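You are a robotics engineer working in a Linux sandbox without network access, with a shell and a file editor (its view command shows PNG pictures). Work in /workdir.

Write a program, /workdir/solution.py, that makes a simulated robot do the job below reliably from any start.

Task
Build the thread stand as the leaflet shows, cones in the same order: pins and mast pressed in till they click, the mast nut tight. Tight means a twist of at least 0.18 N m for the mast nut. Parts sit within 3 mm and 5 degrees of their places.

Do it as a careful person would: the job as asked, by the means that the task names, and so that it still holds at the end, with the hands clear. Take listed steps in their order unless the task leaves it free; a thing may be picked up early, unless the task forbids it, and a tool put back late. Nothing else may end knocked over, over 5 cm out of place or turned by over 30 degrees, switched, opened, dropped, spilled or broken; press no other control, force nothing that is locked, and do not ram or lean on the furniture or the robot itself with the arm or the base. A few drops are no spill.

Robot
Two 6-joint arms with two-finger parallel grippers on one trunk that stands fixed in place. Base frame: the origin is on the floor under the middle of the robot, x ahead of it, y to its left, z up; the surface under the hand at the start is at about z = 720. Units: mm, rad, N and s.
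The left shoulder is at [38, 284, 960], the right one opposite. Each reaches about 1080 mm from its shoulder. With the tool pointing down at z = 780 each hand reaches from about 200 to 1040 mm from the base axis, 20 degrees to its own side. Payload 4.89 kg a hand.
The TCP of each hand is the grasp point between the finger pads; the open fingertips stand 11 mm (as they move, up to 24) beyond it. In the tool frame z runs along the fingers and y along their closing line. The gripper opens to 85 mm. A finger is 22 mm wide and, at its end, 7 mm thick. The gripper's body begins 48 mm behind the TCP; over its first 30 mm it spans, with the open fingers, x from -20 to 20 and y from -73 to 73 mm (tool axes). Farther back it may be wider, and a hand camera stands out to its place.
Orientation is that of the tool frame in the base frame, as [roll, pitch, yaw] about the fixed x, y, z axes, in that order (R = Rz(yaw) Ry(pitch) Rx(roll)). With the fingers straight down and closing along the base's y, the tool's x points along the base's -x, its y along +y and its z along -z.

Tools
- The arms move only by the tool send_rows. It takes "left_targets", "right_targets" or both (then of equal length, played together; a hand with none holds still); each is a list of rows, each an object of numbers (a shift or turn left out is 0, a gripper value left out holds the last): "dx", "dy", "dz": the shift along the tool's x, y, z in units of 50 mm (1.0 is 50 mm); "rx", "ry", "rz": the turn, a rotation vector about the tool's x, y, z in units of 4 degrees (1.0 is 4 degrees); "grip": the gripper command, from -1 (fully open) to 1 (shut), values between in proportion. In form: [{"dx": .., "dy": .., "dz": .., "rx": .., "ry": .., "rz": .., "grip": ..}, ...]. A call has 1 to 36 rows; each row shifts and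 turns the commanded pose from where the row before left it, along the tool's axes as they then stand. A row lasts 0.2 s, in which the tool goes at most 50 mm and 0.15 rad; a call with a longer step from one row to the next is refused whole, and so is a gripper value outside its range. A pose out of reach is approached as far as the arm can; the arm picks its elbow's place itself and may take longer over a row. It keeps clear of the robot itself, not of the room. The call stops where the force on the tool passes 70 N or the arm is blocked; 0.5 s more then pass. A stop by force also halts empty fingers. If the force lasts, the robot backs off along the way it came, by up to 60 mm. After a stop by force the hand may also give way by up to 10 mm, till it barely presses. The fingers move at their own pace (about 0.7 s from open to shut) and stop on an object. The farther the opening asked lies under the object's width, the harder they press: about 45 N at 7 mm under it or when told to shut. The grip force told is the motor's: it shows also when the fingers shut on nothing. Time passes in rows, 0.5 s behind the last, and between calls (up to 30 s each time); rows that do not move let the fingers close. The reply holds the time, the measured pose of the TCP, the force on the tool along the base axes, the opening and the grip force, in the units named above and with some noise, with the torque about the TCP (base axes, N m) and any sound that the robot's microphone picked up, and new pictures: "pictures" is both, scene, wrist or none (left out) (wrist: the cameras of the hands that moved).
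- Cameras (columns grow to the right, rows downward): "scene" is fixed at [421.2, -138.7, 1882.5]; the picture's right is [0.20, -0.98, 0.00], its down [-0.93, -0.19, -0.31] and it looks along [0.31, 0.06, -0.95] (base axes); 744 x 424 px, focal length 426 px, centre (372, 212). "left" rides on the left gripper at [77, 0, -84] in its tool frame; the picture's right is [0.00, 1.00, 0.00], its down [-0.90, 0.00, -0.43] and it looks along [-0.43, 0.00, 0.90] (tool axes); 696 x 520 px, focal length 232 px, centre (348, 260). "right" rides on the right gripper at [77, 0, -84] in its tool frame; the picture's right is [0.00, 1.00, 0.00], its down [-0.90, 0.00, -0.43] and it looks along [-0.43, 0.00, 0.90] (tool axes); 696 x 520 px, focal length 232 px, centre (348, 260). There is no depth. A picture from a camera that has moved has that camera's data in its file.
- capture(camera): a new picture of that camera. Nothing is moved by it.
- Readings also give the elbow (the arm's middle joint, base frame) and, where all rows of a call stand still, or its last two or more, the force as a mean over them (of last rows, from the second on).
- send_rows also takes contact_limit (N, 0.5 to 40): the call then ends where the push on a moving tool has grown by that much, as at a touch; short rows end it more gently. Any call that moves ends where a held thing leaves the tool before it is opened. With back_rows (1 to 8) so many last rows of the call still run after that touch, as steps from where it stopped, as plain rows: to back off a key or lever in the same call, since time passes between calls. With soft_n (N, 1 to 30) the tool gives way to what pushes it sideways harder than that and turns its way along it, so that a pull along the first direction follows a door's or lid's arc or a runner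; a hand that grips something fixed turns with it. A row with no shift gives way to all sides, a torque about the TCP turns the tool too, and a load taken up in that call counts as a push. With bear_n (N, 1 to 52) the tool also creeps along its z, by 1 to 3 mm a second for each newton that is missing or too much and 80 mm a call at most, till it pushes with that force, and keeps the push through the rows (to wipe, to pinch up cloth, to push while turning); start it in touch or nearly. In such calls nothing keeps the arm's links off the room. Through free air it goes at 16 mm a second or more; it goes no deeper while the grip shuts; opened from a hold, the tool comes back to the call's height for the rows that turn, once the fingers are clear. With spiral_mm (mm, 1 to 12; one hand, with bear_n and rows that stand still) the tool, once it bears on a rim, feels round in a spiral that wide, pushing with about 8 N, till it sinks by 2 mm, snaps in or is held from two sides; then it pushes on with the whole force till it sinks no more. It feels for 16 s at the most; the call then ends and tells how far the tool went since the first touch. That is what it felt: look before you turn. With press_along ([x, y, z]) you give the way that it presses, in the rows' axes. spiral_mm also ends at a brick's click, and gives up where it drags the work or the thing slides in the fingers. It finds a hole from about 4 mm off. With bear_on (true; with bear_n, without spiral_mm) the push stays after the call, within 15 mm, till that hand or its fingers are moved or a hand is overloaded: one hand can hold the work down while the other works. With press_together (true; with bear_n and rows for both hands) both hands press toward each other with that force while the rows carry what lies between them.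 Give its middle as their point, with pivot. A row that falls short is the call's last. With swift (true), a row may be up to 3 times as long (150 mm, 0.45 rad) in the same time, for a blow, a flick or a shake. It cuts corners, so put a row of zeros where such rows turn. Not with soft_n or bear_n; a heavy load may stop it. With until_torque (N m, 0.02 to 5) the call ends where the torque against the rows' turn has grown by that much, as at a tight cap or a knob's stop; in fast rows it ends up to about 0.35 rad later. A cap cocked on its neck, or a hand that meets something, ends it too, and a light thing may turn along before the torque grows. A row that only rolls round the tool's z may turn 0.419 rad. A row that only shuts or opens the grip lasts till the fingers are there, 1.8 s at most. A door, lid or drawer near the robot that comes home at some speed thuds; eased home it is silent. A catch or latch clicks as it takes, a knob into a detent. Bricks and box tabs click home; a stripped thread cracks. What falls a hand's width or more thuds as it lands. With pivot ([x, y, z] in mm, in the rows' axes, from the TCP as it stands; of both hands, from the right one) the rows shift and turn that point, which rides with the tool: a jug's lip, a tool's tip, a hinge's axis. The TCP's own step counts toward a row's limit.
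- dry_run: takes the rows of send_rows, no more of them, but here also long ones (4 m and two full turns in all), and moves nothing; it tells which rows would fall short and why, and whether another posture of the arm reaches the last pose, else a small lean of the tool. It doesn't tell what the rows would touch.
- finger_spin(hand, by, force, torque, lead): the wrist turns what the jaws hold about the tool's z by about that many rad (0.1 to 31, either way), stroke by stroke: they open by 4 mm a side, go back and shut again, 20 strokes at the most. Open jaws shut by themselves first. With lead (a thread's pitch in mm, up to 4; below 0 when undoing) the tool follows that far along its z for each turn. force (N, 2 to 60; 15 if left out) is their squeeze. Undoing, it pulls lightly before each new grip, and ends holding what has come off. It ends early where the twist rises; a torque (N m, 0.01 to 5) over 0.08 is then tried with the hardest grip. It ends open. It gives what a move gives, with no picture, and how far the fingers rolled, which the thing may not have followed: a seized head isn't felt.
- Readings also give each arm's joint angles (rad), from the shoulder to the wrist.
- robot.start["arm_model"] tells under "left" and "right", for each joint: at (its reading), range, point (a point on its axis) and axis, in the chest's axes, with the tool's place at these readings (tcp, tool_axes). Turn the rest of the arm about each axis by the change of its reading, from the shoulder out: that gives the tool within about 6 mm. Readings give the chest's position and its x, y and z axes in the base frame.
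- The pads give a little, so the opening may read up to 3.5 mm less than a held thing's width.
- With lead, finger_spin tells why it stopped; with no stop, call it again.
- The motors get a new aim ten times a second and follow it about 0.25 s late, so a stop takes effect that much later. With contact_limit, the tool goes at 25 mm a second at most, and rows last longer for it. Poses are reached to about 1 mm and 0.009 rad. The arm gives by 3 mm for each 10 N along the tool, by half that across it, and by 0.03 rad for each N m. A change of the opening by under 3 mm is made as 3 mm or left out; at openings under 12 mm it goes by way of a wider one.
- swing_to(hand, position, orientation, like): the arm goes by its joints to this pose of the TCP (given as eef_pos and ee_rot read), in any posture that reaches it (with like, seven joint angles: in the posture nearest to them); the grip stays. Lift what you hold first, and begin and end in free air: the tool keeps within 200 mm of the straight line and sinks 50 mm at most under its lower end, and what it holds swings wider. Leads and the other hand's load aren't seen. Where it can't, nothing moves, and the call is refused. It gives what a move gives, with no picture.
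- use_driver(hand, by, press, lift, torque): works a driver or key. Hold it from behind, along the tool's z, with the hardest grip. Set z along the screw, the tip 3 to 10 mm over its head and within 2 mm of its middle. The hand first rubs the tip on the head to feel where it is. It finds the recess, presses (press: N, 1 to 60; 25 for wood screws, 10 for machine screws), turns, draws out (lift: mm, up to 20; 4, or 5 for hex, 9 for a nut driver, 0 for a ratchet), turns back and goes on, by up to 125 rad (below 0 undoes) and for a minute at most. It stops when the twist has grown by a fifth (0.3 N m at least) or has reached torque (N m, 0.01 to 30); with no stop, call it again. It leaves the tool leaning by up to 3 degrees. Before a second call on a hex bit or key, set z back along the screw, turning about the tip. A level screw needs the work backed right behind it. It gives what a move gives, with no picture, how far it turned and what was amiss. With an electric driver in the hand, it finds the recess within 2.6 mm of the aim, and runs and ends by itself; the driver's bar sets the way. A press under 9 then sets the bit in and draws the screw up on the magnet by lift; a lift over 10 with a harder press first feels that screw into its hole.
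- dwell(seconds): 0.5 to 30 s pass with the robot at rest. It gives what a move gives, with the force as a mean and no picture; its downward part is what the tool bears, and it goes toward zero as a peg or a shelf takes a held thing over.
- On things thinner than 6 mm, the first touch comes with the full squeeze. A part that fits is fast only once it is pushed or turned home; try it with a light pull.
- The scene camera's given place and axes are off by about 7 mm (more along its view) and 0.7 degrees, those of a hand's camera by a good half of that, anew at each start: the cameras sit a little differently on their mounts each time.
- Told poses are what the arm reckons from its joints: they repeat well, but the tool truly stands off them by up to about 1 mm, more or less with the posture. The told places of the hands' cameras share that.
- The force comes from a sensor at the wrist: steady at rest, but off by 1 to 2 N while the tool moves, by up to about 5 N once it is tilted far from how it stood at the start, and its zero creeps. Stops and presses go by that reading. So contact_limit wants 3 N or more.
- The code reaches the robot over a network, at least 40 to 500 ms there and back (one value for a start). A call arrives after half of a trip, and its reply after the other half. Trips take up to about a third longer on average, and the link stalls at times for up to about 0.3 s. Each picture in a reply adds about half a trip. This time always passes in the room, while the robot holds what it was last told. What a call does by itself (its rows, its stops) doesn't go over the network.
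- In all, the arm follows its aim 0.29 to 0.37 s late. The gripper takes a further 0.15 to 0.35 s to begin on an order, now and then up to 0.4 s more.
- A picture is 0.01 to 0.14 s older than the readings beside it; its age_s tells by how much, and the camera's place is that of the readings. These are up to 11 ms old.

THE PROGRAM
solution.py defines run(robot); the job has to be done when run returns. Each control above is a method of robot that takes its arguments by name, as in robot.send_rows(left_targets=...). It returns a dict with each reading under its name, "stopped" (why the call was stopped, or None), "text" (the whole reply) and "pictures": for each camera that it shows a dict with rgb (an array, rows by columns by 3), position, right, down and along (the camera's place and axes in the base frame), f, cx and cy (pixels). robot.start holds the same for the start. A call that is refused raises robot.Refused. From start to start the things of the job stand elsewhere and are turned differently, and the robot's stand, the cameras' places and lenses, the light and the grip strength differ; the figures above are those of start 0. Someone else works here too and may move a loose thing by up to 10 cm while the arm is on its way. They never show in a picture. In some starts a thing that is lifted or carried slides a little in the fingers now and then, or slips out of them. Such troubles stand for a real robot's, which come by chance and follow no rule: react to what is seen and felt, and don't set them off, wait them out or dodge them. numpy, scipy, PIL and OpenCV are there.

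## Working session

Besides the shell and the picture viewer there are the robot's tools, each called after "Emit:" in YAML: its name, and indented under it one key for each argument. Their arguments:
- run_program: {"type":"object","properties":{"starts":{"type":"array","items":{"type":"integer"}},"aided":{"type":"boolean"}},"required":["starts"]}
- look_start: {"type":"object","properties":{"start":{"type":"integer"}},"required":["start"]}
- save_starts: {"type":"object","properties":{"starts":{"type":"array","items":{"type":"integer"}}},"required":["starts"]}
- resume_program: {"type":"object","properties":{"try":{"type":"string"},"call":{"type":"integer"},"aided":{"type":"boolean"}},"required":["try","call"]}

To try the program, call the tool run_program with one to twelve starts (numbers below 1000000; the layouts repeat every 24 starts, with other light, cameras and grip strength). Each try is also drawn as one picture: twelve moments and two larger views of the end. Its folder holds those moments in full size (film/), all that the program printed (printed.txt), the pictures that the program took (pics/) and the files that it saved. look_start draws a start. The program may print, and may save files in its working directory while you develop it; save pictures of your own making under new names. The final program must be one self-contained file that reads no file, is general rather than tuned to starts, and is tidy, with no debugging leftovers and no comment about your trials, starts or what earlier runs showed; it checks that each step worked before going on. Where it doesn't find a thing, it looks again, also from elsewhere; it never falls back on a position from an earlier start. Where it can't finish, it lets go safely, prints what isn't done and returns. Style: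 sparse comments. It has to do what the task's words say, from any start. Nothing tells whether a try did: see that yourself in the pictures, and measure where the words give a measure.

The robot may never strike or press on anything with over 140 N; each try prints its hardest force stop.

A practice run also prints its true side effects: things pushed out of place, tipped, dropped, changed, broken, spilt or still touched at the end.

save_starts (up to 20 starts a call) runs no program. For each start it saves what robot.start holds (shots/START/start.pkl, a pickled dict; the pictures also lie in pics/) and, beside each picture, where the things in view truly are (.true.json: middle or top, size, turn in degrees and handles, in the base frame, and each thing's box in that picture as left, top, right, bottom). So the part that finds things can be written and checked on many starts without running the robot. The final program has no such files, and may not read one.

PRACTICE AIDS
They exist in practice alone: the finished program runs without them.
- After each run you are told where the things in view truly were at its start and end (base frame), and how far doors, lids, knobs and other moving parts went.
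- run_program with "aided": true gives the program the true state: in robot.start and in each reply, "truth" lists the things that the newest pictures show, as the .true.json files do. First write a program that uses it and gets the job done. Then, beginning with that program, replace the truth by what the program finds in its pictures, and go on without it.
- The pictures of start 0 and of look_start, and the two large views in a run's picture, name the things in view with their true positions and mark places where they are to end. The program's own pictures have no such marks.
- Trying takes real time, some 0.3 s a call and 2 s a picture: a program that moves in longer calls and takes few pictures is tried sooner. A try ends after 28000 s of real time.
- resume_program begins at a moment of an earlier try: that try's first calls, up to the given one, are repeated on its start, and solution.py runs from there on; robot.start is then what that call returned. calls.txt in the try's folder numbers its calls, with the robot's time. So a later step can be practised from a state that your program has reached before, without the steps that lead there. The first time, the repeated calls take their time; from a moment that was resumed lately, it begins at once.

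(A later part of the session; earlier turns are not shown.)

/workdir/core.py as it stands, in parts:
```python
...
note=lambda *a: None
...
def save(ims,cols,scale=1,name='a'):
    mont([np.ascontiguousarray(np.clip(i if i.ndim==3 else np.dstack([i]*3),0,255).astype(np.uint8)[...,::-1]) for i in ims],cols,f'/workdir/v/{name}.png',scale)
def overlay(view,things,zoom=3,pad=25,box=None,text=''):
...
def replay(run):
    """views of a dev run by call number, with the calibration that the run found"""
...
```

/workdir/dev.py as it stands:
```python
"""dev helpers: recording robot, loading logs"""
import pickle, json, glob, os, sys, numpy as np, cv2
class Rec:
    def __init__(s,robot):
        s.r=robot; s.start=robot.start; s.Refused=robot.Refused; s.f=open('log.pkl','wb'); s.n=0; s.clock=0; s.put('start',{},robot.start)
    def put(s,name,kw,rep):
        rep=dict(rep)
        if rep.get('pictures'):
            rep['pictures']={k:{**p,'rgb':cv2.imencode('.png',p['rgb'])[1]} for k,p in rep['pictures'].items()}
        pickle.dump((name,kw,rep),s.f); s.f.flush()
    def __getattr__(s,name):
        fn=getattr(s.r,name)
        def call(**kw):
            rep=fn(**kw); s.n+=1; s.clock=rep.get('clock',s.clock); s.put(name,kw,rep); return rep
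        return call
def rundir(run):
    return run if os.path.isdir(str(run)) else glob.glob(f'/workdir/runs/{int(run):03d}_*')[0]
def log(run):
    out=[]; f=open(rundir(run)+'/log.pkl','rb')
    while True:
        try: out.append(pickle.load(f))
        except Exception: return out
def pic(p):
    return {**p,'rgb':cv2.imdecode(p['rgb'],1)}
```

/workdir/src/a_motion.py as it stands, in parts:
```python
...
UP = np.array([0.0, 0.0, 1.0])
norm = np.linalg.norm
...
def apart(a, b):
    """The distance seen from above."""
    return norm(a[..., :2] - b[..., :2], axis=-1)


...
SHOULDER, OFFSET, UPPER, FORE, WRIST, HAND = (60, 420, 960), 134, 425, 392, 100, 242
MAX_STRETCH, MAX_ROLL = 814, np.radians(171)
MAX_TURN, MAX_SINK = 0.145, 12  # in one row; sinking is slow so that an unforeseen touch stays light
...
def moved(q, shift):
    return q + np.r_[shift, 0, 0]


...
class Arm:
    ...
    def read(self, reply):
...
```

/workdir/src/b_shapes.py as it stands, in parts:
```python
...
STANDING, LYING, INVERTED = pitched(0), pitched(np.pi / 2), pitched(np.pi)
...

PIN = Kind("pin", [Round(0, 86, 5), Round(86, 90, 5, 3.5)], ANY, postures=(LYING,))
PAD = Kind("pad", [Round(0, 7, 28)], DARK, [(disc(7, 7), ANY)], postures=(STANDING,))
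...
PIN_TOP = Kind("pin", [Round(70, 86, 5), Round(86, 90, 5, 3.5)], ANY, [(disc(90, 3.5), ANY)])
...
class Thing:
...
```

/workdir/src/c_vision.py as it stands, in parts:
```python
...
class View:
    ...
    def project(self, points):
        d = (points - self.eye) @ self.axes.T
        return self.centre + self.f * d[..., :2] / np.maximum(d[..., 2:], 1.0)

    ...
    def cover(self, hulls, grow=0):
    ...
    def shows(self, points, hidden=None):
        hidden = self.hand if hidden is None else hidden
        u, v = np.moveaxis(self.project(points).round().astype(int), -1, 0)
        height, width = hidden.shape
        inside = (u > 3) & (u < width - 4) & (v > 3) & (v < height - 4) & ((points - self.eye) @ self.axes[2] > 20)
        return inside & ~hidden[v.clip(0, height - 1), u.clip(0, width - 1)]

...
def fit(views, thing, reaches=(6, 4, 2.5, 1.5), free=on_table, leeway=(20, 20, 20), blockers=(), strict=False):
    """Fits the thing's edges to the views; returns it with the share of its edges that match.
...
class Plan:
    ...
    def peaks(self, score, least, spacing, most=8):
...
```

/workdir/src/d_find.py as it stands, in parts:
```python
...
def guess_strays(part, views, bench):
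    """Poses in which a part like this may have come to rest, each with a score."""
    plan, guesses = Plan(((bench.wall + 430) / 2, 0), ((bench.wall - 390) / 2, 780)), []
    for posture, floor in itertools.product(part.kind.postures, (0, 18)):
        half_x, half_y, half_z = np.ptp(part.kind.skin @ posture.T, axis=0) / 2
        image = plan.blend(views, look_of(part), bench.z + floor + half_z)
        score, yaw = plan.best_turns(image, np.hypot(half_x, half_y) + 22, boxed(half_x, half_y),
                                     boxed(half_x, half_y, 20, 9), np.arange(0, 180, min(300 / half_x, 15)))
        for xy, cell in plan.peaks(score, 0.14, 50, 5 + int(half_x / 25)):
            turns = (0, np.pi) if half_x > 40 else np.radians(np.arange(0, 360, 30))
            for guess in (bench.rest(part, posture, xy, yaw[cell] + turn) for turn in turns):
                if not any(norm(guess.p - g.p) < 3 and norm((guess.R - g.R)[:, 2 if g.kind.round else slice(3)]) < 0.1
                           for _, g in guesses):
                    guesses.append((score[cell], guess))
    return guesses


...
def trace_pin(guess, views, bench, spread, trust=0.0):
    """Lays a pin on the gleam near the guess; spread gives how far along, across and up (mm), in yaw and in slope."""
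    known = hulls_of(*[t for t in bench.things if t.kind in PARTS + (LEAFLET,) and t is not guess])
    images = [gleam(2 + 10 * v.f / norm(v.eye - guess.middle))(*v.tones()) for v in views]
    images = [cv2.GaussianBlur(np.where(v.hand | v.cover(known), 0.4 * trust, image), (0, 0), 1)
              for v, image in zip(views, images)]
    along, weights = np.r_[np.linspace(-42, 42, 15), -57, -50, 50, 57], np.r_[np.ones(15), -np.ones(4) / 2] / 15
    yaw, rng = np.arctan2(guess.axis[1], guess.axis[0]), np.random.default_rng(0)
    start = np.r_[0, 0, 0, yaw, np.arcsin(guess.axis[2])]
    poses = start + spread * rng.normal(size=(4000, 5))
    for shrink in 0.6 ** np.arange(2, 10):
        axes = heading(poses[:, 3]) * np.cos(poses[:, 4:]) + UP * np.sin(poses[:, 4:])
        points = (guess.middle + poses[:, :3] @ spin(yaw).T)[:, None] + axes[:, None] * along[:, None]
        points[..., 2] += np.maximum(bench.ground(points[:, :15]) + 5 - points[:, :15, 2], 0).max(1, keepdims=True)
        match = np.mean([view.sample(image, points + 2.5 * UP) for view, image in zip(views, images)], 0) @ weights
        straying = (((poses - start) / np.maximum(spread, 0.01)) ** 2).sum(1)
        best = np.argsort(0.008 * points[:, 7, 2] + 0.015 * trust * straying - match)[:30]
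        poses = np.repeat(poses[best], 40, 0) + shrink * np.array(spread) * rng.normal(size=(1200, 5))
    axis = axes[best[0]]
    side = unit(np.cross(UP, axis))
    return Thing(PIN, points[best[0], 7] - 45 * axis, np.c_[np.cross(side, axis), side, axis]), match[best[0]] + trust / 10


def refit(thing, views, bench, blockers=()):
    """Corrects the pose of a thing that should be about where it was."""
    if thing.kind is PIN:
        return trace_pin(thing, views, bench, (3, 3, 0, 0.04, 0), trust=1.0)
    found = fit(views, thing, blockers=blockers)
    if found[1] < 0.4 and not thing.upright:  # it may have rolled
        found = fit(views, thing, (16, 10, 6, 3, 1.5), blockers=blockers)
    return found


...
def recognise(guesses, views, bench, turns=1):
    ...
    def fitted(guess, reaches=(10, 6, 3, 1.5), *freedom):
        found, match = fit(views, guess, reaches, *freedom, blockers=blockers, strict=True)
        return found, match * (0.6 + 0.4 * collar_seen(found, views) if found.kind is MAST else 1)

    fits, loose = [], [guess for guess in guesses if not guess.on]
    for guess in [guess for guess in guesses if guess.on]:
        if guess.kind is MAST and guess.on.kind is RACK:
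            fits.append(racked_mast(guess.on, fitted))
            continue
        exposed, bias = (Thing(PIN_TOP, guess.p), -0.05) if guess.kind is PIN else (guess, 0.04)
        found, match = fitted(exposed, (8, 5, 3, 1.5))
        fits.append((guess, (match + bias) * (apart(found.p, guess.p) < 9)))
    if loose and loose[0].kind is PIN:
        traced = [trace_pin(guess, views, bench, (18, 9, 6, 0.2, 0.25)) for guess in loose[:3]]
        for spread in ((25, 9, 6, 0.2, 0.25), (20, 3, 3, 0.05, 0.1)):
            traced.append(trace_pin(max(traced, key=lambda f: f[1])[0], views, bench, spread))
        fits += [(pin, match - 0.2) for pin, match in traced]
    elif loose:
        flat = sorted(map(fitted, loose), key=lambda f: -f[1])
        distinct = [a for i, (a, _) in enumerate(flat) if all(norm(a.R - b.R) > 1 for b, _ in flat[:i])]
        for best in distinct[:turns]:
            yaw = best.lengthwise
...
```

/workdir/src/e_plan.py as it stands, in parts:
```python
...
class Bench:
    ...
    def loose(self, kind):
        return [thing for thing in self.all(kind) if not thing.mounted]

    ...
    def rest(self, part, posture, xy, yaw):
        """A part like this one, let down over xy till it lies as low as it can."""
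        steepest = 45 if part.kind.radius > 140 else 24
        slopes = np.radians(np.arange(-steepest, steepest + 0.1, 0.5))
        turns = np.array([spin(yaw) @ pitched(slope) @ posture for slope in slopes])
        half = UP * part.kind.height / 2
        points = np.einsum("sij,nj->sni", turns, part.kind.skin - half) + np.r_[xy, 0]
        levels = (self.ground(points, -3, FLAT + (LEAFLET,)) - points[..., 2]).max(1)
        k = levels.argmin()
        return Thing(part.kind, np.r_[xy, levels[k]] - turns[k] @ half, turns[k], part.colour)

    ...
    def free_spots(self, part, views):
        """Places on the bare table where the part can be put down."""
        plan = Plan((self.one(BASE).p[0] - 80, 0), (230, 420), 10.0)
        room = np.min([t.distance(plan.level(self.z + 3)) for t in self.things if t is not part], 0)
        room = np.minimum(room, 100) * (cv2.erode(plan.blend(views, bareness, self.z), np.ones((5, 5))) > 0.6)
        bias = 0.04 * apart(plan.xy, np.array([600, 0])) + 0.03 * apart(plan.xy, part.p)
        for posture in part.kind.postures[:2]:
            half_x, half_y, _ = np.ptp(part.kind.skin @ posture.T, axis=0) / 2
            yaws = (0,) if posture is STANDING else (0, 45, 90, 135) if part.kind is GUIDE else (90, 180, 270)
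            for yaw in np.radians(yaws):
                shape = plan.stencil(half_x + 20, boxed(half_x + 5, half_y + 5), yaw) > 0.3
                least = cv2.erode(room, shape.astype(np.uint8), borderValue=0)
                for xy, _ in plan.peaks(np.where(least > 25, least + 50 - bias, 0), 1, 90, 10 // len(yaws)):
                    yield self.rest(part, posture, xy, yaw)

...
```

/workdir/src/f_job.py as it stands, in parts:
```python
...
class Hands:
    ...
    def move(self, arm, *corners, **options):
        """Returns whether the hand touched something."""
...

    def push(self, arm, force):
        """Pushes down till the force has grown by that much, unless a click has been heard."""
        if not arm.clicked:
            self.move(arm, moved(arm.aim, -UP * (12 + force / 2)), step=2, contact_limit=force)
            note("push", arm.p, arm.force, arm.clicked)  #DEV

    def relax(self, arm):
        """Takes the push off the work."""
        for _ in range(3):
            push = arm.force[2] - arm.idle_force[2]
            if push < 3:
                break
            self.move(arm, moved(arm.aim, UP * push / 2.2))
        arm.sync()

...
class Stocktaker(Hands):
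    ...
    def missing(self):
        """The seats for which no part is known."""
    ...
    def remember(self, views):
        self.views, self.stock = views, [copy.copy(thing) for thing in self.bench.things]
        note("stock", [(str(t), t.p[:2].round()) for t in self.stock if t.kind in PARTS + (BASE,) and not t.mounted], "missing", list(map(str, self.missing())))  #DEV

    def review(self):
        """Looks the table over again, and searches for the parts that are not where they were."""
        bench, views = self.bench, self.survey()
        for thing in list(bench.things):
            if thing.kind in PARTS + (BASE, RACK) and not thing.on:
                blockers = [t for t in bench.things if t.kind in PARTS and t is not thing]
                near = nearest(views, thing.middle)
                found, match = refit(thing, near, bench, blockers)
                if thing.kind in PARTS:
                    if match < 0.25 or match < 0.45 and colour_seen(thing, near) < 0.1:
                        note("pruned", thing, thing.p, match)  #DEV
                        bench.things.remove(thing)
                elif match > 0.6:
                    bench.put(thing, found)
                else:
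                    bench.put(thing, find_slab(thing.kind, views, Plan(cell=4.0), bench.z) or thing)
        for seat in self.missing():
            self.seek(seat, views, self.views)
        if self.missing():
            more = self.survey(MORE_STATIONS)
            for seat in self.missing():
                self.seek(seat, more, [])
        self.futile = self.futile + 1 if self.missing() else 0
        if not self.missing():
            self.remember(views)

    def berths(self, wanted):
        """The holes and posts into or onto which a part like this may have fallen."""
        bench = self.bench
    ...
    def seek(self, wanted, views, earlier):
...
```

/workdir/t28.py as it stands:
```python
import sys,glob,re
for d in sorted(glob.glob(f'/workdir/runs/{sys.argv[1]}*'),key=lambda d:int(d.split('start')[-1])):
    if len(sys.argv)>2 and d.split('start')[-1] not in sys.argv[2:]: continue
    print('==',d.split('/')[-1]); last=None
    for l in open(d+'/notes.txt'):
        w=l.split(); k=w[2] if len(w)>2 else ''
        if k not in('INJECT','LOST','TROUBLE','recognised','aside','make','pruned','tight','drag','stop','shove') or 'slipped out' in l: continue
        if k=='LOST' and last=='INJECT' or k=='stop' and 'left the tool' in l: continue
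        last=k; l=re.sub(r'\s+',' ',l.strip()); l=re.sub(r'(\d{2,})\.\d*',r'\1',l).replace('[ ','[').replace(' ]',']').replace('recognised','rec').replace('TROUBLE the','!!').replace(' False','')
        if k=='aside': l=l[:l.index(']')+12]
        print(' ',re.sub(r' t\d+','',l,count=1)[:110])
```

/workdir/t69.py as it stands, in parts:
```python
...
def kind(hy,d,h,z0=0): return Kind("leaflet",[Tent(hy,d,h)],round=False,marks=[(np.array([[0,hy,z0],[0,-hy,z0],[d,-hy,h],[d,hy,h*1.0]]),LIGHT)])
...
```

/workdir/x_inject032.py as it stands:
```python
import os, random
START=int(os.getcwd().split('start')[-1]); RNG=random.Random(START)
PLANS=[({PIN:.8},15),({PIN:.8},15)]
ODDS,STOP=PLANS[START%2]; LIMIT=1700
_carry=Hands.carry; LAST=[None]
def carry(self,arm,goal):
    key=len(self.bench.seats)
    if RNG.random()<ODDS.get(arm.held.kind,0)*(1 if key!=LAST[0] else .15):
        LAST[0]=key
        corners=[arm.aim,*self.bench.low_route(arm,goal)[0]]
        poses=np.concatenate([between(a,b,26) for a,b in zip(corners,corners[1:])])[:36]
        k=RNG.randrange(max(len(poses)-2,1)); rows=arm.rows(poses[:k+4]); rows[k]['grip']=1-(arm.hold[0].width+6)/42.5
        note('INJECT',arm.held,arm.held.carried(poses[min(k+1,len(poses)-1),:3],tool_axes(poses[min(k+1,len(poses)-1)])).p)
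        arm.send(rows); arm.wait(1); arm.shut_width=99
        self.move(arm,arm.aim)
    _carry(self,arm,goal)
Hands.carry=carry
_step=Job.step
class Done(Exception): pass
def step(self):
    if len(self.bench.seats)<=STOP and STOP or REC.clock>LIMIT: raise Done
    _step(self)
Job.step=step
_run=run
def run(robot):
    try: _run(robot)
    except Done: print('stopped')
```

```bash
cd /workdir && python t28.py 032 193 195 196 197 198 199 201 203 | cut -c1-100; grep -l EXCEPTION runs/032*/notes.txt; cat rp.py
```

```text
== 032_start193
  79 INJECT pin [768 -223 770]
  134 rec pin [914 -365 765] [-0.1, -0.99, -0.0] 0.13 1.06
  144 rec pin [742 -215 743] [0.94, -0.34, -0.0] 0.61 0.90
  173 INJECT pin [823 -143 770]
  228 rec pin [911 -390 765] [-0.1, -0.99, -0.0] 0.13 1.09
  238 rec pin [842 -104 725] [-0.2, 0.98, -0.0] 0.44 0.74
  248 rec pin [843 -105 725] [0.21, -0.98, -0.0] 0.43 0.52
  248 aside pin [532 -130 725] 8.19 right
  292 INJECT pin [828 -175 769]
  347 rec pin [833 -155 725] [-0.15, 0.99, 0.0] 0.73 1.23
== 032_start195
  79 INJECT pin [916 -374 794]
  135 rec pin [934 -374 770] [0.0, 0.0, 1.0] 0.53 2.02 True
  201 INJECT pin [909 -385 794]
  256 rec pin [920 -347 764] [0.01, 1.0, -0.0] 0.61 1.43
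== 032_start196
  79 INJECT pin [822 -156 770]
  134 rec pin [810 -123 743] [0.38, -0.92, 0.0] 0.58 1.66
  164 INJECT pin [886 -248 782]
  209 pruned pad [825 -225 738] 0.25
  219 rec pin [864 -185 725] [-0.76, 0.65, 0.0] 0.77 1.38
  231 rec pad [966 -97 723] [0.0, 0.0, 1.0] 0.77 2.22
  244 !! fingers did not close on the pin
  292 rec pin [869 -183 725] [-0.86, 0.52, 0.0] 0.78 1.07
  324 INJECT pin [914 -121 770]
  380 rec pin [900 -95 725] [-0.47, 0.88, -0.0] 0.78 1.32
  393 !! fingers did not close on the pin
  441 rec pin [888 -8.4 725] [-0.34, 0.94, -0.0] 0.77 1.20
== 032_start197
  79 INJECT pin [871 -335 782]
  124 pruned pad [776 -313 738] 0.31
  135 rec pin [920 -349 771] [0.0, 0.0, 1.0] 0.16 0.99 True
  145 rec pin [854 -297 725] [-0.75, 0.66, -0.0] 0.37 0.98
  156 rec pin [797 153 771] [0.0, 0.0, 1.0] 0.11 0.08 True
  167 rec pad [839 -251 727] [0.07, 0.12, 0.99] 0.69 2.02
  196 INJECT pin [841 -73 770]
  252 rec pin [923 32 725] [-0.75, 0.66, 0.01] 0.59 0.95
  252 aside pin [557 -235 725] 22 left [9
  263 INJECT pin [561 -217 762]
  307 pruned holder [929 62 720] 0.18
  318 rec pin [546 -175 725] [0.09, -1.0, 0.0] 0.54 1.66
  329 rec holder [943 76 740] [0.0, 0.0, 1.0] 0.84 1.94
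  362 INJECT pin [909 -186 770]
  418 rec pin [902 -140 725] [0.06, -1.0, 0.0] 0.65 1.25
== 032_start198
  79 INJECT pin [765 -179 770]
  134 rec pin [816 -236 725] [-0.92, 0.39, 0.0] 0.75 1.27
  146 INJECT pin [758 14 780]
  200 rec pin [672 41 725] [0.29, 0.96, -0.0] 0.58 1.56
  200 make room guide
  200 aside guide [547 40 720] 1.94 right
  251 INJECT pin [817 -298 770]
  307 rec pin [789 -268 725] [-0.55, 0.83, 0.0] 0.74 1.53
  358 INJECT pin [809 -80 769]
  414 rec pin [831 -55 725] [-0.17, -0.99, -0.0] 0.67 1.20
== 032_start199
  79 INJECT pin [782 -92 770]
  134 rec pin [947 -198 724] [0.0, 1.0, -0.0] 0.14 1.19
  147 rec pin [919 31 724] [-0.49, 0.87, 0.0] 0.75 1.02
  195 INJECT pin [825 -3.3 769]
  252 rec pin [819 24 724] [-0.34, 0.94, 0.0] 0.78 1.30
  263 INJECT pin [748 -58 768]
  317 rec pin [707 -77 742] [0.66, 0.75, 0.02] 0.54 1.36
  317 shove pin -5.84 left [664 -126 762 -0.7 0.] [111 125 0.]
  379 rec pin [907 -5.2 724] [0.31, 0.95, 0.0] 0.56 1.28
  411 INJECT pin [811 -49 770]
  469 rec pin [895 84 724] [0.66, -0.75, 0.0] 0.70 1.17
  469 aside pin [476 -25 724] 3.99 left 
  520 INJECT pin [628 20 792]
  565 pruned holder [945 63 719] 0.22
  576 rec pin [679 -30 724] [0.48, -0.88, -0.0] 0.62 1.74
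  587 rec holder [965 75 739] [0.0, 0.0, 1.0] 0.84 2.27
  587 aside pin [476 -45 724] 10 left [6
== 032_start201
  68 aside nut [475 -90 719] 0.01 left 
  96 INJECT pin [853 -181 795]
  152 rec pin [860 -114 724] [-0.92, 0.39, -0.0] 0.77 1.23
  184 INJECT pin [726 18 769]
  241 rec pin [721 43 742] [0.25, -0.97, -0.0] 0.61 1.17
  275 INJECT pin [805 -146 769]
  330 rec pin [707 -169 724] [0.68, -0.73, 0.0] 0.76 1.30
  360 INJECT pin [841 -211 794]
  415 rec pin [828 -206 724] [0.02, -1.0, 0.0] 0.42 1.29
  425 rec pin [874 -287 770] [0.0, 0.0, 1.0] 0.10 0.16 True
  435 rec pin [870 -198 770] [0.0, 0.0, 1.0] 0.13 0.08 True
  435 shove pin -5.98 right [817 -270 747 0. 0.3] [-1.6 84 0.]
  494 rec pin [827 -139 724] [0.02, -1.0, 0.0] 0.48 1.18
  506 !! fingers did not close on the pin
  555 rec pin [820 -134 724] [0.33, -0.94, 0.0] 0.48 0.84
  565 rec pin [955 -340 724] [0.32, 0.95, 0.0] 0.16 0.34
  575 rec pin [961 -377 724] [-0.14, 0.99, 0.0] 0.18 0.21
== 032_start203
  79 INJECT pin [856 -232 769]
  134 rec pin [887 -193 724] [-0.3, -0.96, -0.0] 0.53 1.18
  134 aside pin [571 -180 724] 8.66 right
  179 INJECT pin [866 -163 769]
  228 rec pin [1035 -7.2 724] [-0.52, 0.85, -0.0] 0.57 1.33
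  284 !! pin did not find its way into its place
  327 !! pin did not find its way into its place
  402 INJECT pin [645 -174 762]
  458 rec pin [550 -152 724] [0.96, -0.29, -0.0] 0.74 1.58
  470 INJECT pin [706 -165 791]
  525 rec pin [784 -151 742] [-1.0, -0.08, 0.0] 0.63 1.13
  525 shove pin -5.09 right [720 -156 763 1.6 0.] [107 8.2 0.]
  584 rec pin [882 -144 730] [-0.99, -0.05, 0.15] 0.67 1.35
  615 INJECT pin [705 -12 766]
  671 rec pin [683 115 724] [0.41, 0.91, -0.0] 0.38 1.06
  682 rec pin [925 -272 770] [0.0, 0.0, 1.0] 0.08 0.03 True
  693 rec pin [930 -317 770] [0.0, 0.0, 1.0] 0.12 -0.00 True
# replays a logged run with the source that made it; dumps every stray search to cases/
import sys,os,glob,pickle,numpy as np,dev
run,srcdir=sys.argv[1],sys.argv[2]; d=glob.glob(f'/workdir/runs/{run}')[0]; L=dev.log(d)
os.makedirs(f'/workdir/tmp/{run}',exist_ok=True); os.chdir(f'/workdir/tmp/{run}')
G={'__name__':'sol'}
import types; mod=types.ModuleType('sol'); sys.modules['sol']=mod; G=mod.__dict__
for f in sorted(glob.glob(f'/workdir/{srcdir}/[a-y]_*.py')): exec(compile(open(f).read(),f,'exec'),G)
for f in sys.argv[3:]: exec(compile(open('/workdir/'+f).read(),f,'exec'),G)
class End(Exception): pass
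class R:
    def __init__(s): s.start=L[0][2]; s.n=0; s.clock=0; s.Refused=KeyError
    def __getattr__(s,name):
        def call(**kw):
            s.n+=1
            if s.n>=len(L): raise End('log ended')
            if L[s.n][0]!=name: raise End(f'diverged at {s.n}')
            rep=dict(L[s.n][2]); s.clock=rep.get('clock',s.clock)
            if rep.get('pictures'): rep['pictures']={k:dev.pic(p) for k,p in rep['pictures'].items()}
            return rep
        return call
rob=R(); G['REC']=rob; G['note']=lambda *a:None; G['dev']=dev
_look=G['Hands'].look
def look(self,arm):
    v=_look(self,arm); v.n=rob.n; return v
G['Hands'].look=look
plain=lambda t:dict(kind=t.kind.name,p=t.p.copy(),R=t.R.copy(),colour=t.colour,mounted=t.mounted,on=t.on.kind.name if t.on else None)
cases=[]; S=G['Stocktaker']; _seek=S.seek; _insp=S.inspect; _adopt=S.adopt
def seek(self,wanted,views,earlier):
    b=self.bench
    cases.append(dict(run=run,n=rob.n,wanted=plain(wanted),things=[plain(t) for t in b.things],seats=[plain(t) for t in b.seats],stock=[plain(t) for t in self.stock],z=b.z,wall=b.wall,views=[v.n for v in views],earlier=[v.n for v in earlier],inspections=[],adopted=None))
    _seek(self,wanted,views,earlier)
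def inspect(self,thing,*a):
    vs=_insp(self,thing,*a); cases[-1]['inspections'].append((plain(thing),[v.n for v in vs])); return vs
def adopt(self,part):
    cases[-1]['adopted']=plain(part); _adopt(self,part)
S.seek,S.inspect,S.adopt=seek,inspect,adopt
job=G['Job'](rob)
try: job.build()
except Exception as e: print(run,'ended',repr(e),rob.n,len(L))
os.makedirs('/workdir/cases',exist_ok=True); pickle.dump(cases,open(f'/workdir/cases/{run}.pkl','wb')); print(run,len(cases),'cases')
```

```bash
cd /workdir && export OMP_NUM_THREADS=1 && (for s in 192 200; do python rp.py 032_start$s old10 x_inject032.py; done > rp1.log 2>&1 &) ; (for s in 202 194; do python rp.py 032_start$s old10 x_inject032.py; done > rp2.log 2>&1 &) ; tail -22 runs/032_start201/notes.txt | cut -c1-170; echo; awk '$1>=228 && $1<=402' runs/032_start203/notes.txt | cut -c1-130 | head -70
```

```text
494 t1092 stock [('base', array([746.,  70.])), ('mast', array([ 879., -383.])), ('pad', array([ 579., -290.])), ('pad', array([ 683., -222.])), ('pad', array([ 600., -20
494 t1092 ==== pin 9.16 3.89 right [ 832.4 -161.1  747.7    2.1    0.4] [729.6 127.5 793.8   3.   -1.2]
498 t1101 locate pin [ 0.5 -1.   0. ] 0.27 0.96
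500 t1103 locate pin [0.5 0.2 0. ] -0.95 0.93
502 t1108 reach pin right [ 833.  -162.   747.7    2.1    0.4] [-0.6 -0.6  0.1] False [ 1.3 -1.1  1. ]
504 t1112 grasp pin 0.00 32.10 [ 0.7 -1.3 14. ]
506 t1116 TROUBLE the fingers did not close on the pin
545 t1182 guesses pin [(array([ 823., -142.,  725.]), 0.84), (array([ 917., -322.,  725.]), 0.34), (array([ 919., -363.,  725.]), 0.21), (array([ 876., -199.,  771.]), 0.
555 t1225 recognised pin [ 820.9 -134.5  724.8] [0.33, -0.94, 0.0] 0.48 0.84 False
565 t1252 recognised pin [ 955.2 -340.3  724.8] [0.32, 0.95, 0.0] 0.16 0.34 False
575 t1282 recognised pin [ 961.7 -377.9  724.8] [-0.14, 0.99, 0.0] 0.18 0.21 False
575 t1282 stock [('base', array([746.,  70.])), ('mast', array([ 880., -384.])), ('pad', array([ 579., -290.])), ('pad', array([ 683., -222.])), ('pad', array([ 600., -20
575 t1282 ==== pin 5.04 3.20 right [ 832.2 -157.   747.4   -1.    -0.6] [734.2 115.7 796.1   0.7   1. ]
579 t1290 locate pin [-0.6 -2.4  0. ] 1.81 0.68
581 t1295 locate pin [0.5 0.7 0. ] -1.09 0.78
583 t1300 reach pin right [ 832.5 -158.5  747.4   -1.    -0.6] [-0.5  0.3  0.2] False [ 1.7 -1.1  1.4]
585 t1303 grasp pin 10.10 41.80 [ 1.4 -1.   4.3]
588 t1311 locate base [-0.5 -1.2  0. ] 0.09 0.77
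595 t1321 lower [0.3 0.3 6.6] [ 2.  -0.5 -1. ] False
596 t1324 push [727.4 109.6 801.2] [ 0.6 -0.9 -0.8] False
598 t1327 lower [2.6 1.6 0. ] [ 1.  -0.6 -0.4] False
599 t1330 push [729.6 110.6 789.2] [ 1.3 -0.6  0.2] True

228 t505 recognised pin [1035.6   -7.2  724.7] [-0.52, 0.85, -0.0] 0.57 1.33 False
228 t505 stock [('base', array([796., -30.])), ('pin', array([ 935., -362.])), ('mast', array([ 940., -412.])), ('pad', array([ 76
228 t505 ==== pin 10.52 1.83 left [1016.1   10.5  746.5   -0.5    0.7] [802.5 115.5 797.8   1.1  -0.9]
233 t518 locate pin [1.2 1.2 0. ] -0.32 0.69
235 t521 locate pin [-1.7 -1.3  0. ] -2.87 0.70
237 t526 reach pin left [1017.4   11.9  746.5   -0.6    0.7] [ 0.1 -0.6 -0.6] False [-2.5  1.   0.6]
239 t529 grasp pin 10.10 45.80 [-2.4  1.5  3.5]
242 t538 locate base [1.1 1.  0. ] 0.00 0.80
246 t545 lower [-0.  -0.4 13.3] [-1.5  2.1  0.7] False
247 t547 push [809.3 125.8 810.9] [-1.5  3.   0.3] False
249 t550 lower [ 0.6  2.2 13.7] [-1.   1.8  0.5] False
250 t552 push [809.9 127.8 811. ] [-1.6  1.5  0.8] False
252 t555 lower [-3.1 -3.4 13.4] [-1.3  2.5 -0.1] False
253 t557 push [806.7 123.8 810.5] [-1.6  1.9  0.9] False
255 t560 lower [-4.   0.6 13.3] [-1.1  2.4  0.5] False
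256 t562 push [806.2 126.9 810.4] [-1.5  1.6  0.7] False
258 t565 lower [ 1.  -2.9 13.1] [-1.3  2.8  0.6] False
259 t567 push [810.6 124.1 810.1] [-1.4  1.9 -0.1] False
261 t570 lower [ 1.9  3.8 12.8] [-1.4  2.2  0. ] False
262 t572 push [811.6 130.2 810. ] [-0.3  2.4  0.4] False
264 t575 lower [-4.3 -6.4 12.8] [-1.2  2.2  0.4] False
265 t576 push [804.8 119.5 810.1] [-1.5  1.7  0.9] False
267 t580 lower [-2.   3.5 12.5] [-0.9  2.2  0.7] False
268 t582 push [807.4 130.1 809.9] [-1.6  2.   0.7] False
270 t585 lower [ 0.5 -4.9 12.5] [-0.9  2.1 -0.3] False
271 t586 push [809.7 121.  810. ] [-1.8  2.4  0.5] False
273 t590 lower [ 2.6  0.8 12. ] [-0.9  2.9  1.2] False
274 t591 push [812.  127.  809.2] [-1.6  3.1  0.9] False
276 t594 lower [-4.5 -2.6 12.2] [-1.4  2.7  0.5] False
277 t596 push [804.4 124.4 809.1] [-0.9  2.6  0.2] False
279 t600 lower [ 4.1  7.1 11.8] [-1.1  2.6  0.9] False
280 t601 push [813.6 132.8 809.3] [-1.6  2.1  1. ] False
282 t604 lower [-5.7 -9.1 11.7] [-1.2  2.3  1.4] False
283 t606 push [803.7 117.7 808.8] [-2.   2.1  2.1] False
284 t608 TROUBLE the pin did not find its way into its place
286 t612 locate base [1.1 0.5 0. ] -0.53 0.94
289 t616 lower [ 0.3  0.2 11.5] [-1.7  2.2  0.4] False
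290 t618 push [ 801.6 -140.8  808.7] [-2.   3.3  1. ] False
292 t622 lower [ 0.3  2.6 11.1] [-1.3  2.9  0.5] False
293 t624 push [ 801.7 -137.9  808.2] [-1.6  2.3  0.8] False
295 t627 lower [-0.5 -3.1 11. ] [-2.3  2.7  0.2] False
296 t629 push [ 800.7 -143.   808.2] [-1.7  3.2  1.2] False
298 t632 lower [-3.6  0.3 10.8] [-2.2  3.   0.8] False
299 t634 push [ 798.1 -140.4  807.8] [-2.2  2.2  0.6] False
301 t637 lower [ 2.8 -0.4 10.7] [-2.   2.5  1.1] False
302 t639 push [ 804.2 -141.   807.9] [-2.5  2.   0.8] False
304 t642 lower [ 0.1  5.  10.6] [-1.8  2.3  0.2] False
305 t644 push [ 801.7 -135.2  807.5] [-1.9  1.9  1.8] False
307 t648 lower [-0.8 -6.  10.3] [-1.9  2.8  1. ] False
308 t650 push [ 799.9 -146.8  807.7] [-2.3  2.5  2.4] False
310 t653 lower [-1.9  3.4 10.1] [-2.   2.1  0.4] False
311 t655 push [ 798.7 -137.2  807.4] [-2.4  3.3  1.9] False
313 t658 lower [ 2.2 -3.4  9.9] [-1.6  2.8  1.1] False
314 t660 push [ 803.5 -143.9  807. ] [-2.   3.5  1.3] False
316 t663 lower [3.1 2.  9.6] [-1.9  2.8  0.7] False
317 t665 push [ 804.4 -138.6  806.9] [-1.4  2.5  1.2] False
319 t668 lower [-4.5 -2.2  9.3] [-1.9  2.4  0.9] False
320 t670 push [ 797.6 -143.4  806.5] [-2.5  1.8  0.7] False
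322 t674 lower [1.  8.8 8.9] [-2.1  2.4  0.4] False
323 t676 push [ 803.1 -131.1  805.8] [-2.4  2.2 -0.1] False
325 t679 lower [-2.2 -9.6  8.5] [-2.2  2.9  1.3] False
326 t681 push [ 799.2 -149.6  805.7] [-1.9  2.5  1.5] False
327 t682 TROUBLE the pin did not find its way into its place
329 t693 lower [-2.6 -1.   0.6] [-1.6  1.2  1.6] False
369 t760 stock [('base', array([797., -30.])), ('pin', array([ 935., -362.])), ('mast', array([ 940., -412.])), ('pad', array([ 76
369 t760 ==== pin 1.50 0.70 right [ 931.7 -358.5  800.5   -0.8    0.3] [792.2 102.9 800.5   0.4   0.3]
373 t772 locate rack [-0.1  0.7  0. ] -0.07 0.97
375 t774 locate rack [-0.5 -0.1  0. ] -0.07 0.90
377 t778 reach pin right [ 931.1 -357.9  800.5   -0.8    0.3] [-0.1  0.  -0.1] False [ 0.8 -0.8 -1.3]
379 t781 grasp pin 10.10 45.90 [ 0.9 -0.5 -1.1]
```

```bash
cd /workdir && export OMP_NUM_THREADS=1 && python - <<'EOF'
import dev,numpy as np
L=dev.log('/workdir/runs/032_start201')
for i in range(584,len(L)):
    n,kw,r=L[i]
    print(i,n,{k:v for k,v in kw.items() if 'targets' not in k},np.round(r.get('right_eef_pos',[0]),1),np.round(r.get('right_ee_rot',[0]),2),r.get('right_grip_width'),r.get('heard'),str(r.get('stopped'))[:100],[(t['centre'],t.get('tilt')) for t in r.get('truth',[]) if 'pin' in t['name']])
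EOF
cat rp1.log rp2.log
```

```text
584 send_rows {} [ 831.8 -158.1  748.3] [-3.14 -0.56  2.16] 10.1 None None [([746.0, 205.0, 774.0], 1), ([747.0, -65.0, 771.0], 179), ([747.0, 15.0, 771.0], 179)]
585 dwell {'seconds': 0.5} [ 831.8 -158.1  748.3] [-3.14 -0.56  2.16] 10.1 None None [([746.0, 205.0, 774.0], 1), ([747.0, -65.0, 771.0], 179), ([747.0, 15.0, 771.0], 179)]
586 send_rows {} [ 832.1 -158.1  791.2] [-3.13 -0.56  2.16] 10.1 None None [([746.0, 205.0, 774.0], 1), ([747.0, -65.0, 771.0], 179), ([747.0, 15.0, 771.0], 179)]
587 send_rows {} [725.8 109.5 839.3] [ 3.14  1.01 -2.47] 10.1 None None [([746.0, 205.0, 774.0], 1), ([747.0, -65.0, 771.0], 179), ([747.0, 15.0, 771.0], 179)]
588 capture {'camera': 'right'} [0] [0] None None None [([746.0, 205.0, 774.0], 1), ([747.0, -65.0, 771.0], 179), ([747.0, 15.0, 771.0], 179)]
589 send_rows {} [726.8 109.9 839.2] [ 3.14  1.01 -2.47] 10.1 None None [([746.0, 205.0, 774.0], 1), ([747.0, -65.0, 771.0], 179), ([747.0, 15.0, 771.0], 179)]
590 send_rows {'contact_limit': 5} [727.1 109.8 813. ] [ 3.14  1.01 -2.47] 10.1 None None [([746.0, 205.0, 774.0], 1), ([747.0, -65.0, 771.0], 179), ([747.0, 15.0, 771.0], 180)]
591 send_rows {} [727.3 108.6 812.8] [ 3.14  1.01 -2.47] 10.1 None None [([746.0, 205.0, 774.0], 1), ([747.0, -65.0, 771.0], 179), ([747.0, 15.0, 771.0], 180)]
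592 send_rows {} [727.3 108.7 812.8] [ 3.14  1.01 -2.47] 10.1 None None [([746.0, 205.0, 774.0], 1), ([747.0, -65.0, 771.0], 179), ([747.0, 15.0, 771.0], 180)]
593 send_rows {} [726.  109.7 812.7] [ 3.14  1.01 -2.47] 10.1 None None [([746.0, 205.0, 774.0], 1), ([747.0, -65.0, 771.0], 179), ([747.0, 15.0, 771.0], 180)]
594 send_rows {} [727.2 108.9 812.3] [ 3.14  1.01 -2.47] 10.1 None None [([746.0, 205.0, 774.0], 1), ([747.0, -65.0, 771.0], 179), ([747.0, 15.0, 771.0], 180)]
595 send_rows {'contact_limit': 5} [726.8 109.1 801.9] [ 3.14  1.02 -2.47] 10.1 None stopped in row 2 (right hand): the force on the tool changed by as much as was asked; the commanded  [([746.0, 205.0, 774.0], 1), ([747.0, -65.0, 771.0], 179), ([747.0, 15.0, 771.0], 180)]
596 send_rows {'contact_limit': 20} [727.4 109.6 801.2] [ 3.14  1.04 -2.47] 10.1 None stopped in row 8 (right hand): the force on the tool changed by as much as was asked; the commanded  [([746.0, 205.0, 774.0], 1), ([747.0, -65.0, 771.0], 179), ([747.0, 15.0, 771.0], 180)]
597 send_rows {} [729.  110.6 816.3] [-3.14  1.01 -2.47] 10.1 None None [([746.0, 205.0, 774.0], 1), ([747.0, -65.0, 771.0], 179), ([747.0, 15.0, 771.0], 180)]
598 send_rows {'contact_limit': 5} [729.2 110.5 795.4] [ 3.14  1.01 -2.47] 10.1 None stopped in row 2 (right hand): the force on the tool changed by as much as was asked; the commanded  [([747.0, 205.0, 774.0], 1), ([747.0, -65.0, 771.0], 179), ([747.0, 15.0, 771.0], 180)]
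599 send_rows {'contact_limit': 20} [729.6 110.6 789.2] [-3.14  1.03 -2.47] 10.1 snap stopped in row 11 (right hand): the force on the tool changed by as much as was asked; the commanded [([747.0, 205.0, 774.0], 1), ([747.0, -65.0, 771.0], 179), ([747.0, 15.0, 771.0], 180)]
600 send_rows {} [729.6 110.6 788.5] [-3.14  1.01 -2.46] 21.6 None None [([747.0, 205.0, 774.0], 1), ([747.0, -65.0, 771.0], 179), ([747.0, 15.0, 771.0], 180)]
601 send_rows {} [709.6  94.6 804.1] [-3.14  1.02 -2.46] 21.6 None None [([747.0, 205.0, 774.0], 1), ([747.0, -65.0, 771.0], 179), ([747.0, 15.0, 771.0], 180)]
```

```bash
cd /workdir && export OMP_NUM_THREADS=1 && python - <<'EOF'
import dev,numpy as np
L=dev.log('/workdir/runs/032_start201')
last=None
for i in range(1,len(L)):
    n,kw,r=L[i]
    t=[(t['centre'],t.get('tilt')) for t in r.get('truth',[]) if 'pin' in t['name'] and abs(t['centre'][1]-205)<15]
    if t!=last and t or 'snap' in str(r.get('heard')): print(i,n,{k:v for k,v in kw.items() if 'targets' not in k},np.round(r.get('left_eef_pos',[0]),1),np.round(r.get('right_eef_pos',[0]),1),r.get('heard'),t)
    if t: last=t
EOF
awk '$1>=241 && $1<=275' runs/032_start201/notes.txt | cut -c1-150
```

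```text
165 send_rows {} [747.4 183.  839.9] [ 482.  -601.7 1088.2] None [([748.0, 206.0, 812.0], 1)]
167 send_rows {} [746.3 182.2 839.3] [ 482.  -601.6 1088.2] None [([747.0, 205.0, 812.0], 1)]
168 send_rows {'contact_limit': 5} [746.6 182.2 812.4] [ 482.  -601.6 1088.2] None [([747.0, 205.0, 785.0], 1)]
169 send_rows {} [745.4 182.1 812.3] [ 482.  -601.6 1088.2] None [([746.0, 205.0, 784.0], 1)]
170 send_rows {'contact_limit': 5} [745.6 182.5 800.5] [ 482.3 -601.6 1088.1] snap [([746.0, 205.0, 773.0], 1)]
171 send_rows {} [746.  182.6 801.8] [ 482.  -601.6 1088.2] None [([746.0, 205.0, 774.0], 1)]
263 send_rows {'contact_limit': 20} [ 481.4  598.6 1095.4] [728.5   3.4 792.2] snap [([746.0, 205.0, 774.0], 1)]
348 send_rows {'contact_limit': 20} [ 480.6  601.3 1093.1] [727.1 -81.7 809.6] snap [([746.0, 205.0, 774.0], 1)]
598 send_rows {'contact_limit': 5} [ 481.4  601.7 1092.7] [729.2 110.5 795.4] None [([747.0, 205.0, 774.0], 1)]
599 send_rows {'contact_limit': 20} [ 481.4  601.7 1092.6] [729.6 110.6 789.2] snap [([747.0, 205.0, 774.0], 1)]
241 t532 recognised pin [721.3  43.9 742.9] [0.25, -0.97, -0.0] 0.61 1.17 False
241 t532 stock [('base', array([745.,  70.])), ('pin', array([ 873., -243.])), ('pin', array([ 877., -333.])), ('mast', array([ 879., -383.])), ('pad'
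241 t532 ==== pin 5.88 1.76 right [728.   17.6 764.6  -1.3  -0.7] [734.8   8.  798.    0.6   0.9]
246 t547 locate pin [0.6 1.9 0. ] -2.91 0.83
248 t550 locate pin [-0.1  0.7  0. ] -0.06 0.95
250 t555 reach pin right [726.4  19.7 764.6  -1.4  -0.7] [-0.4  0.3 -0.6] False [ 1.8 -2.1  0.6]
252 t558 grasp pin 10.10 41.70 [ 1.6 -2.   0.5]
255 t565 locate base [-0.2  0.   0. ] 0.15 0.73
262 t575 lower [ 0.2 -0.2  1. ] [ 1.2 -1.  -5.2] False
263 t578 push [728.5   3.4 792.2] [ 1.8 -0.9 -1.5] True
265 t581 ==== pin 0.96 0.13 right [ 872.8 -242.8  798.3    0.     0. ] [745.5 -65.2 798.3   1.5   0. ]
268 t588 locate rack [-0.4  0.6  0. ] -0.28 1.00
270 t590 locate rack [-0.1 -0.   0. ] -0.01 1.00
272 t595 reach pin right [ 872.3 -242.3  798.3    0.     0. ] [-1.2  0.8  0.2] False [-0.6 -0.3  0.9]
274 t598 grasp pin 10.10 42.10 [-0.5 -0.5  1.3]
275 t599 INJECT pin [ 805.2 -146.4  769.7]
```

```bash
cd /workdir && export OMP_NUM_THREADS=1 && cat > t76.py <<'EOF'
import dev,numpy as np,glob,collections,sys
C=collections.Counter()
for d in sorted(glob.glob('/workdir/runs/0[123]*_start*')):
    if int(d.split('/')[-1][:3]) not in (19,20,24,29,31,32): continue
    try: L=dev.log(d)
    except Exception as e: continue
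    for i in range(1,len(L)-3):
        n,kw,r=L[i]
        if 'snap' not in str(r.get('heard')): continue
        side='left' if 'left_targets' in kw else 'right'; p=np.array(r[side+'_eef_pos'])
        if p[2]>860: continue
        near=lambda r:[t['centre'][2] for t in r.get('truth',[]) if 'pin' in t['name'] and np.hypot(*(np.array(t['centre'][:2])-p[:2]))<40 and 760<t['centre'][2]<780]
        a,b=near(r),near(L[i+3][2])
        if a and b: C[kw.get('contact_limit'),a[0],b[0]]+=1
for k in sorted(C,key=str): print(k,C[k])
EOF
timeout 500 python t76.py; cat rp1.log rp2.log
```

```text
(14, 771.0, 771.0) 8
(20, 771.0, 771.0) 120
(5, 773.0, 774.0) 1
```

```bash
cd /workdir && export OMP_NUM_THREADS=1 && python - <<'EOF'
p='src/f_job.py'; s=open(p).read()
old=s[s.index("    def push(self, arm, force):"):s.index("    def relax(self, arm):")]
new='''    def push(self, arm, force):
        """Pushes down till the force has grown by that much; what has clicked already needs only a light push."""
        force = 8 if arm.clicked else force
        self.move(arm, moved(arm.aim, -UP * (12 + force / 2)), step=2, contact_limit=force)
        note("push", arm.p, arm.force, arm.clicked)  #DEV

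'''
s=s.replace(old,new); open(p,'w').write(s)
EOF
cat > t77.py <<'EOF'
# nearest survey crops of several (run, lo, hi, point)
from core import *
import sys
ims=[]
for run,lo,hi,pt in eval(sys.argv[1]):
    L,view,z=replay(run); pt=np.array(pt,float)
    ids=[i for i in range(lo,hi) if L[i][0]=='capture' and view(i).shows(pt)]
    for i in sorted(ids,key=lambda i:norm(view(i).eye-pt))[:4]:
        v=view(i); u=v.project(pt); h=80*v.f/norm(v.eye-pt)
        ims.append(overlay(v,[],330,box=(*u,h),text=f'{run[-3:]} {i} {v.eye.round()}'))
save(ims,4)
EOF
python t77.py "[('032_start192',85,125,(872,-323,765)),('032_start202',586,625,(728,-14,783)),('032_start200',85,125,(794,-406,731)),('032_start194',101,140,(841,-254,729))]"; cat rp1.log rp2.log
```

```text
(no output)
```

View /workdir/v/a.png

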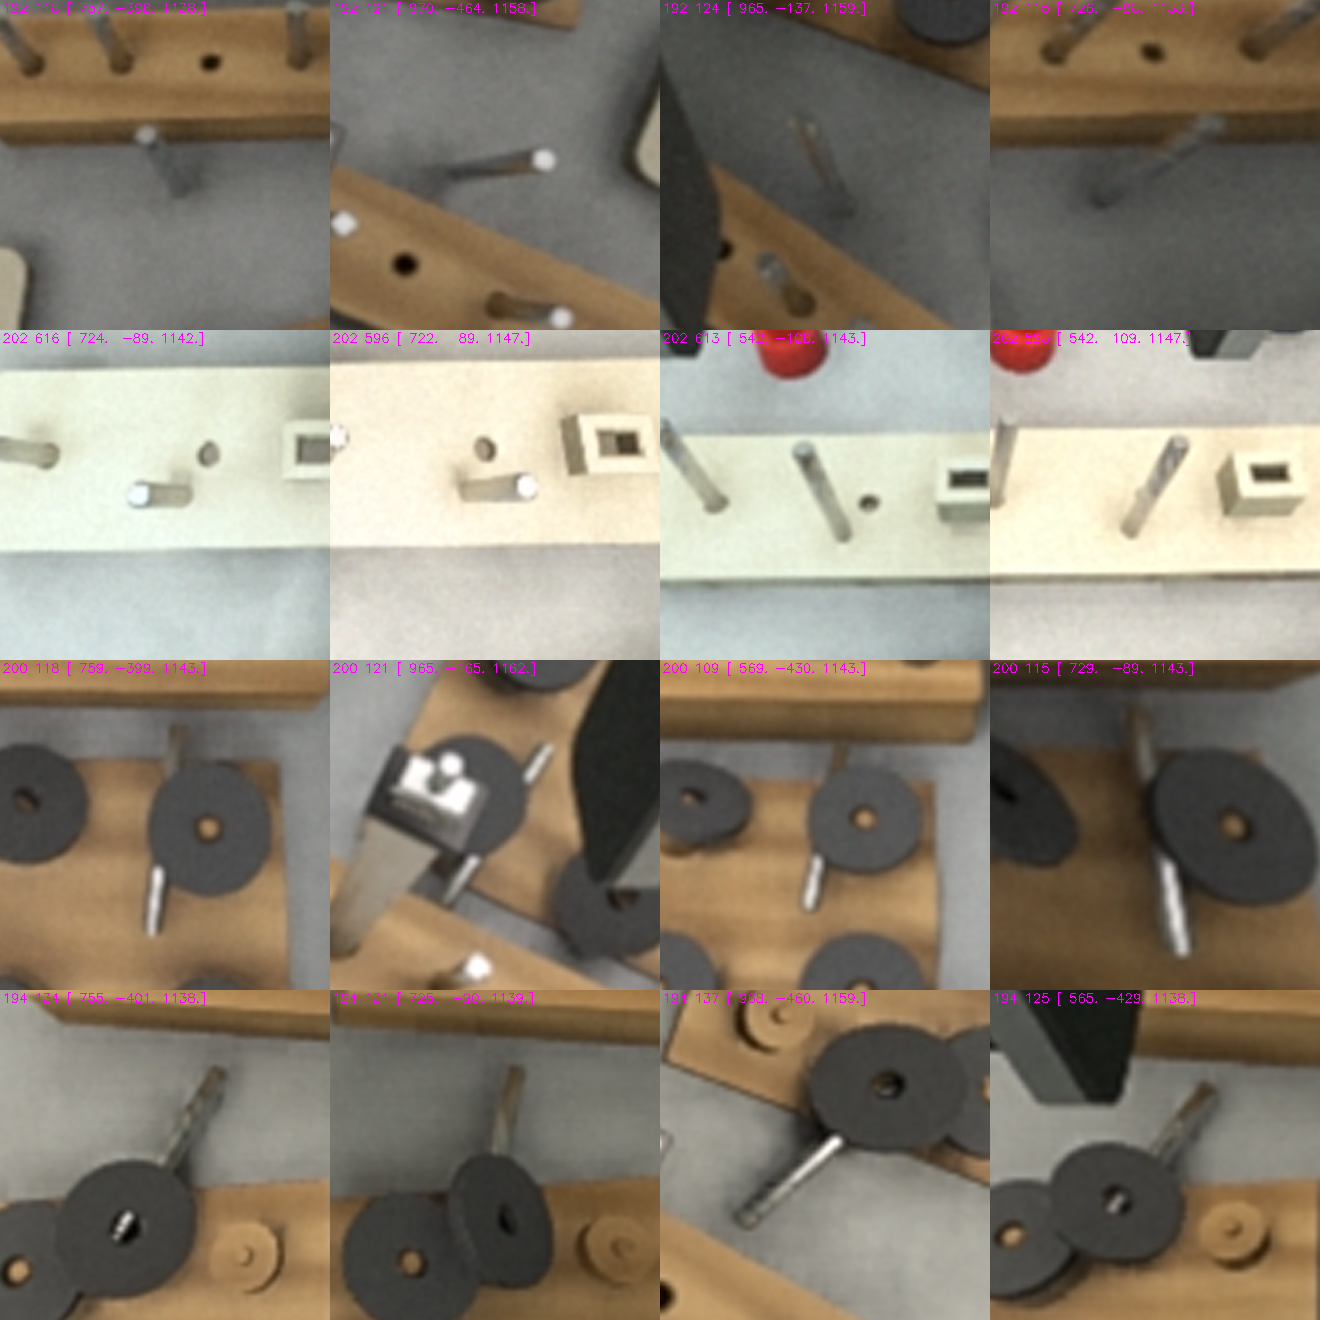

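```bash
cd /workdir && export OMP_NUM_THREADS=1 && cat rp1.log rp2.log; python - <<'EOF'
p='src/d_find.py'; s=open(p).read()
def rep(a,b):
    global s
    assert s.count(a)==1,a
    s=s.replace(a,b)
rep("""        for xy, cell in plan.peaks(score, 0.14, 50, 5 + int(half_x / 25)):
""","""        score *= apart(abs(plan.xy), np.array(SHOULDER)) < REACH
        for xy, cell in plan.peaks(score, 0.14, 50, 5 + int(half_x / 25)):
""")
rep("""np.where(v.hand | v.cover(known), 0.4 * trust, image)""","""np.where(v.hand | v.cover(known), 0.25 + 0.15 * trust, image)""")
rep("""    if thing.kind is PIN:
        return trace_pin(thing, views, bench, (3, 3, 0, 0.04, 0), trust=1.0)
""","""    if thing.kind is PIN and thing.upright:
        top, match = fit(views, Thing(PIN_TOP, thing.p), blockers=blockers)
        return Thing(PIN, top.p, thing.R), match
    if thing.kind is PIN:
        return trace_pin(thing, views, bench, (3, 3, 0, 0.04, 0), trust=1.0)
""")
rep("""    if loose and loose[0].kind is PIN:
        traced =""","""    for guess in [guess for guess in loose if guess.kind is PIN and guess.upright]:
        found, match = fitted(Thing(PIN_TOP, guess.p), (8, 5, 3, 1.5))
        fits.append((Thing(PIN, found.p), match - 0.1))
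        loose.remove(guess)
    if loose and loose[0].kind is PIN:
        traced =""")
open(p,'w').write(s)
p='src/a_motion.py'; s=open(p).read()
rep("MAX_STRETCH, MAX_ROLL = 814, np.radians(171)","REACH, MAX_STRETCH, MAX_ROLL = 1075, 814, np.radians(171)")
open(p,'w').write(s)
p='src/b_shapes.py'; s=open(p).read()
rep("ANY, postures=(LYING,))","ANY, postures=(LYING, STANDING))")
open(p,'w').write(s)
p='src/e_plan.py'; s=open(p).read()
rep("""        steepest = 45 if part.kind.radius > 140 else 24
""","""        steepest = 0 if part.kind is PIN and posture is STANDING else 45 if part.kind.radius > 140 else 24
""")
rep("for posture in part.kind.postures[:2]:","for posture in part.kind.postures[:1 if part.kind is PIN else 2]:")
open(p,'w').write(s)
p='src/f_job.py'; s=open(p).read()
rep("""        for seat in self.missing():
            self.seek(seat, views, self.views)
""","""        if not self.missing():
            self.remember(views)
        for seat in self.missing():
            self.seek(seat, views, self.views)
""")
rep("""        self.futile = self.futile + 1 if self.missing() else 0
        if not self.missing():
            self.remember(views)
""","""        self.futile = self.futile + 1 if self.missing() else 0
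""")
open(p,'w').write(s)
EOF
grep -n "self.views" src/f_job.py; ls -la cases | tail -8
```

```text
194:        self.views, self.stock = [], []  # the last survey in which all was accounted for, and what it showed
223:        self.views += views
242:        self.find_kit(self.views)
244:            self.find_kit(self.views + self.survey(MORE_STATIONS))
246:            self.views = self.survey()
248:        self.remember(self.views)
280:        self.views, self.stock = views, [copy.copy(thing) for thing in self.bench.things]
302:            self.seek(seat, views, self.views)
517:        spots = self.bench.free_spots(arm.load(), self.views)
526:        spots = list(self.bench.free_spots(part, self.views))
-rw-r--r--  1 agent agent  11953 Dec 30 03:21 028_start151.pkl
-rw-r--r--  1 agent agent 109319 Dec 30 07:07 029_start164.pkl
-rw-r--r--  1 agent agent 134228 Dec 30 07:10 029_start165.pkl
-rw-r--r--  1 agent agent 175806 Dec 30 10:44 031_start180.pkl
-rw-r--r--  1 agent agent 193751 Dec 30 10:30 031_start182.pkl
-rw-r--r--  1 agent agent 160899 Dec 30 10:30 031_start184.pkl
-rw-r--r--  1 agent agent 120771 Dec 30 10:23 031_start186.pkl
-rw-r--r--  1 agent agent 212912 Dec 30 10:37 031_start188.pkl
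```

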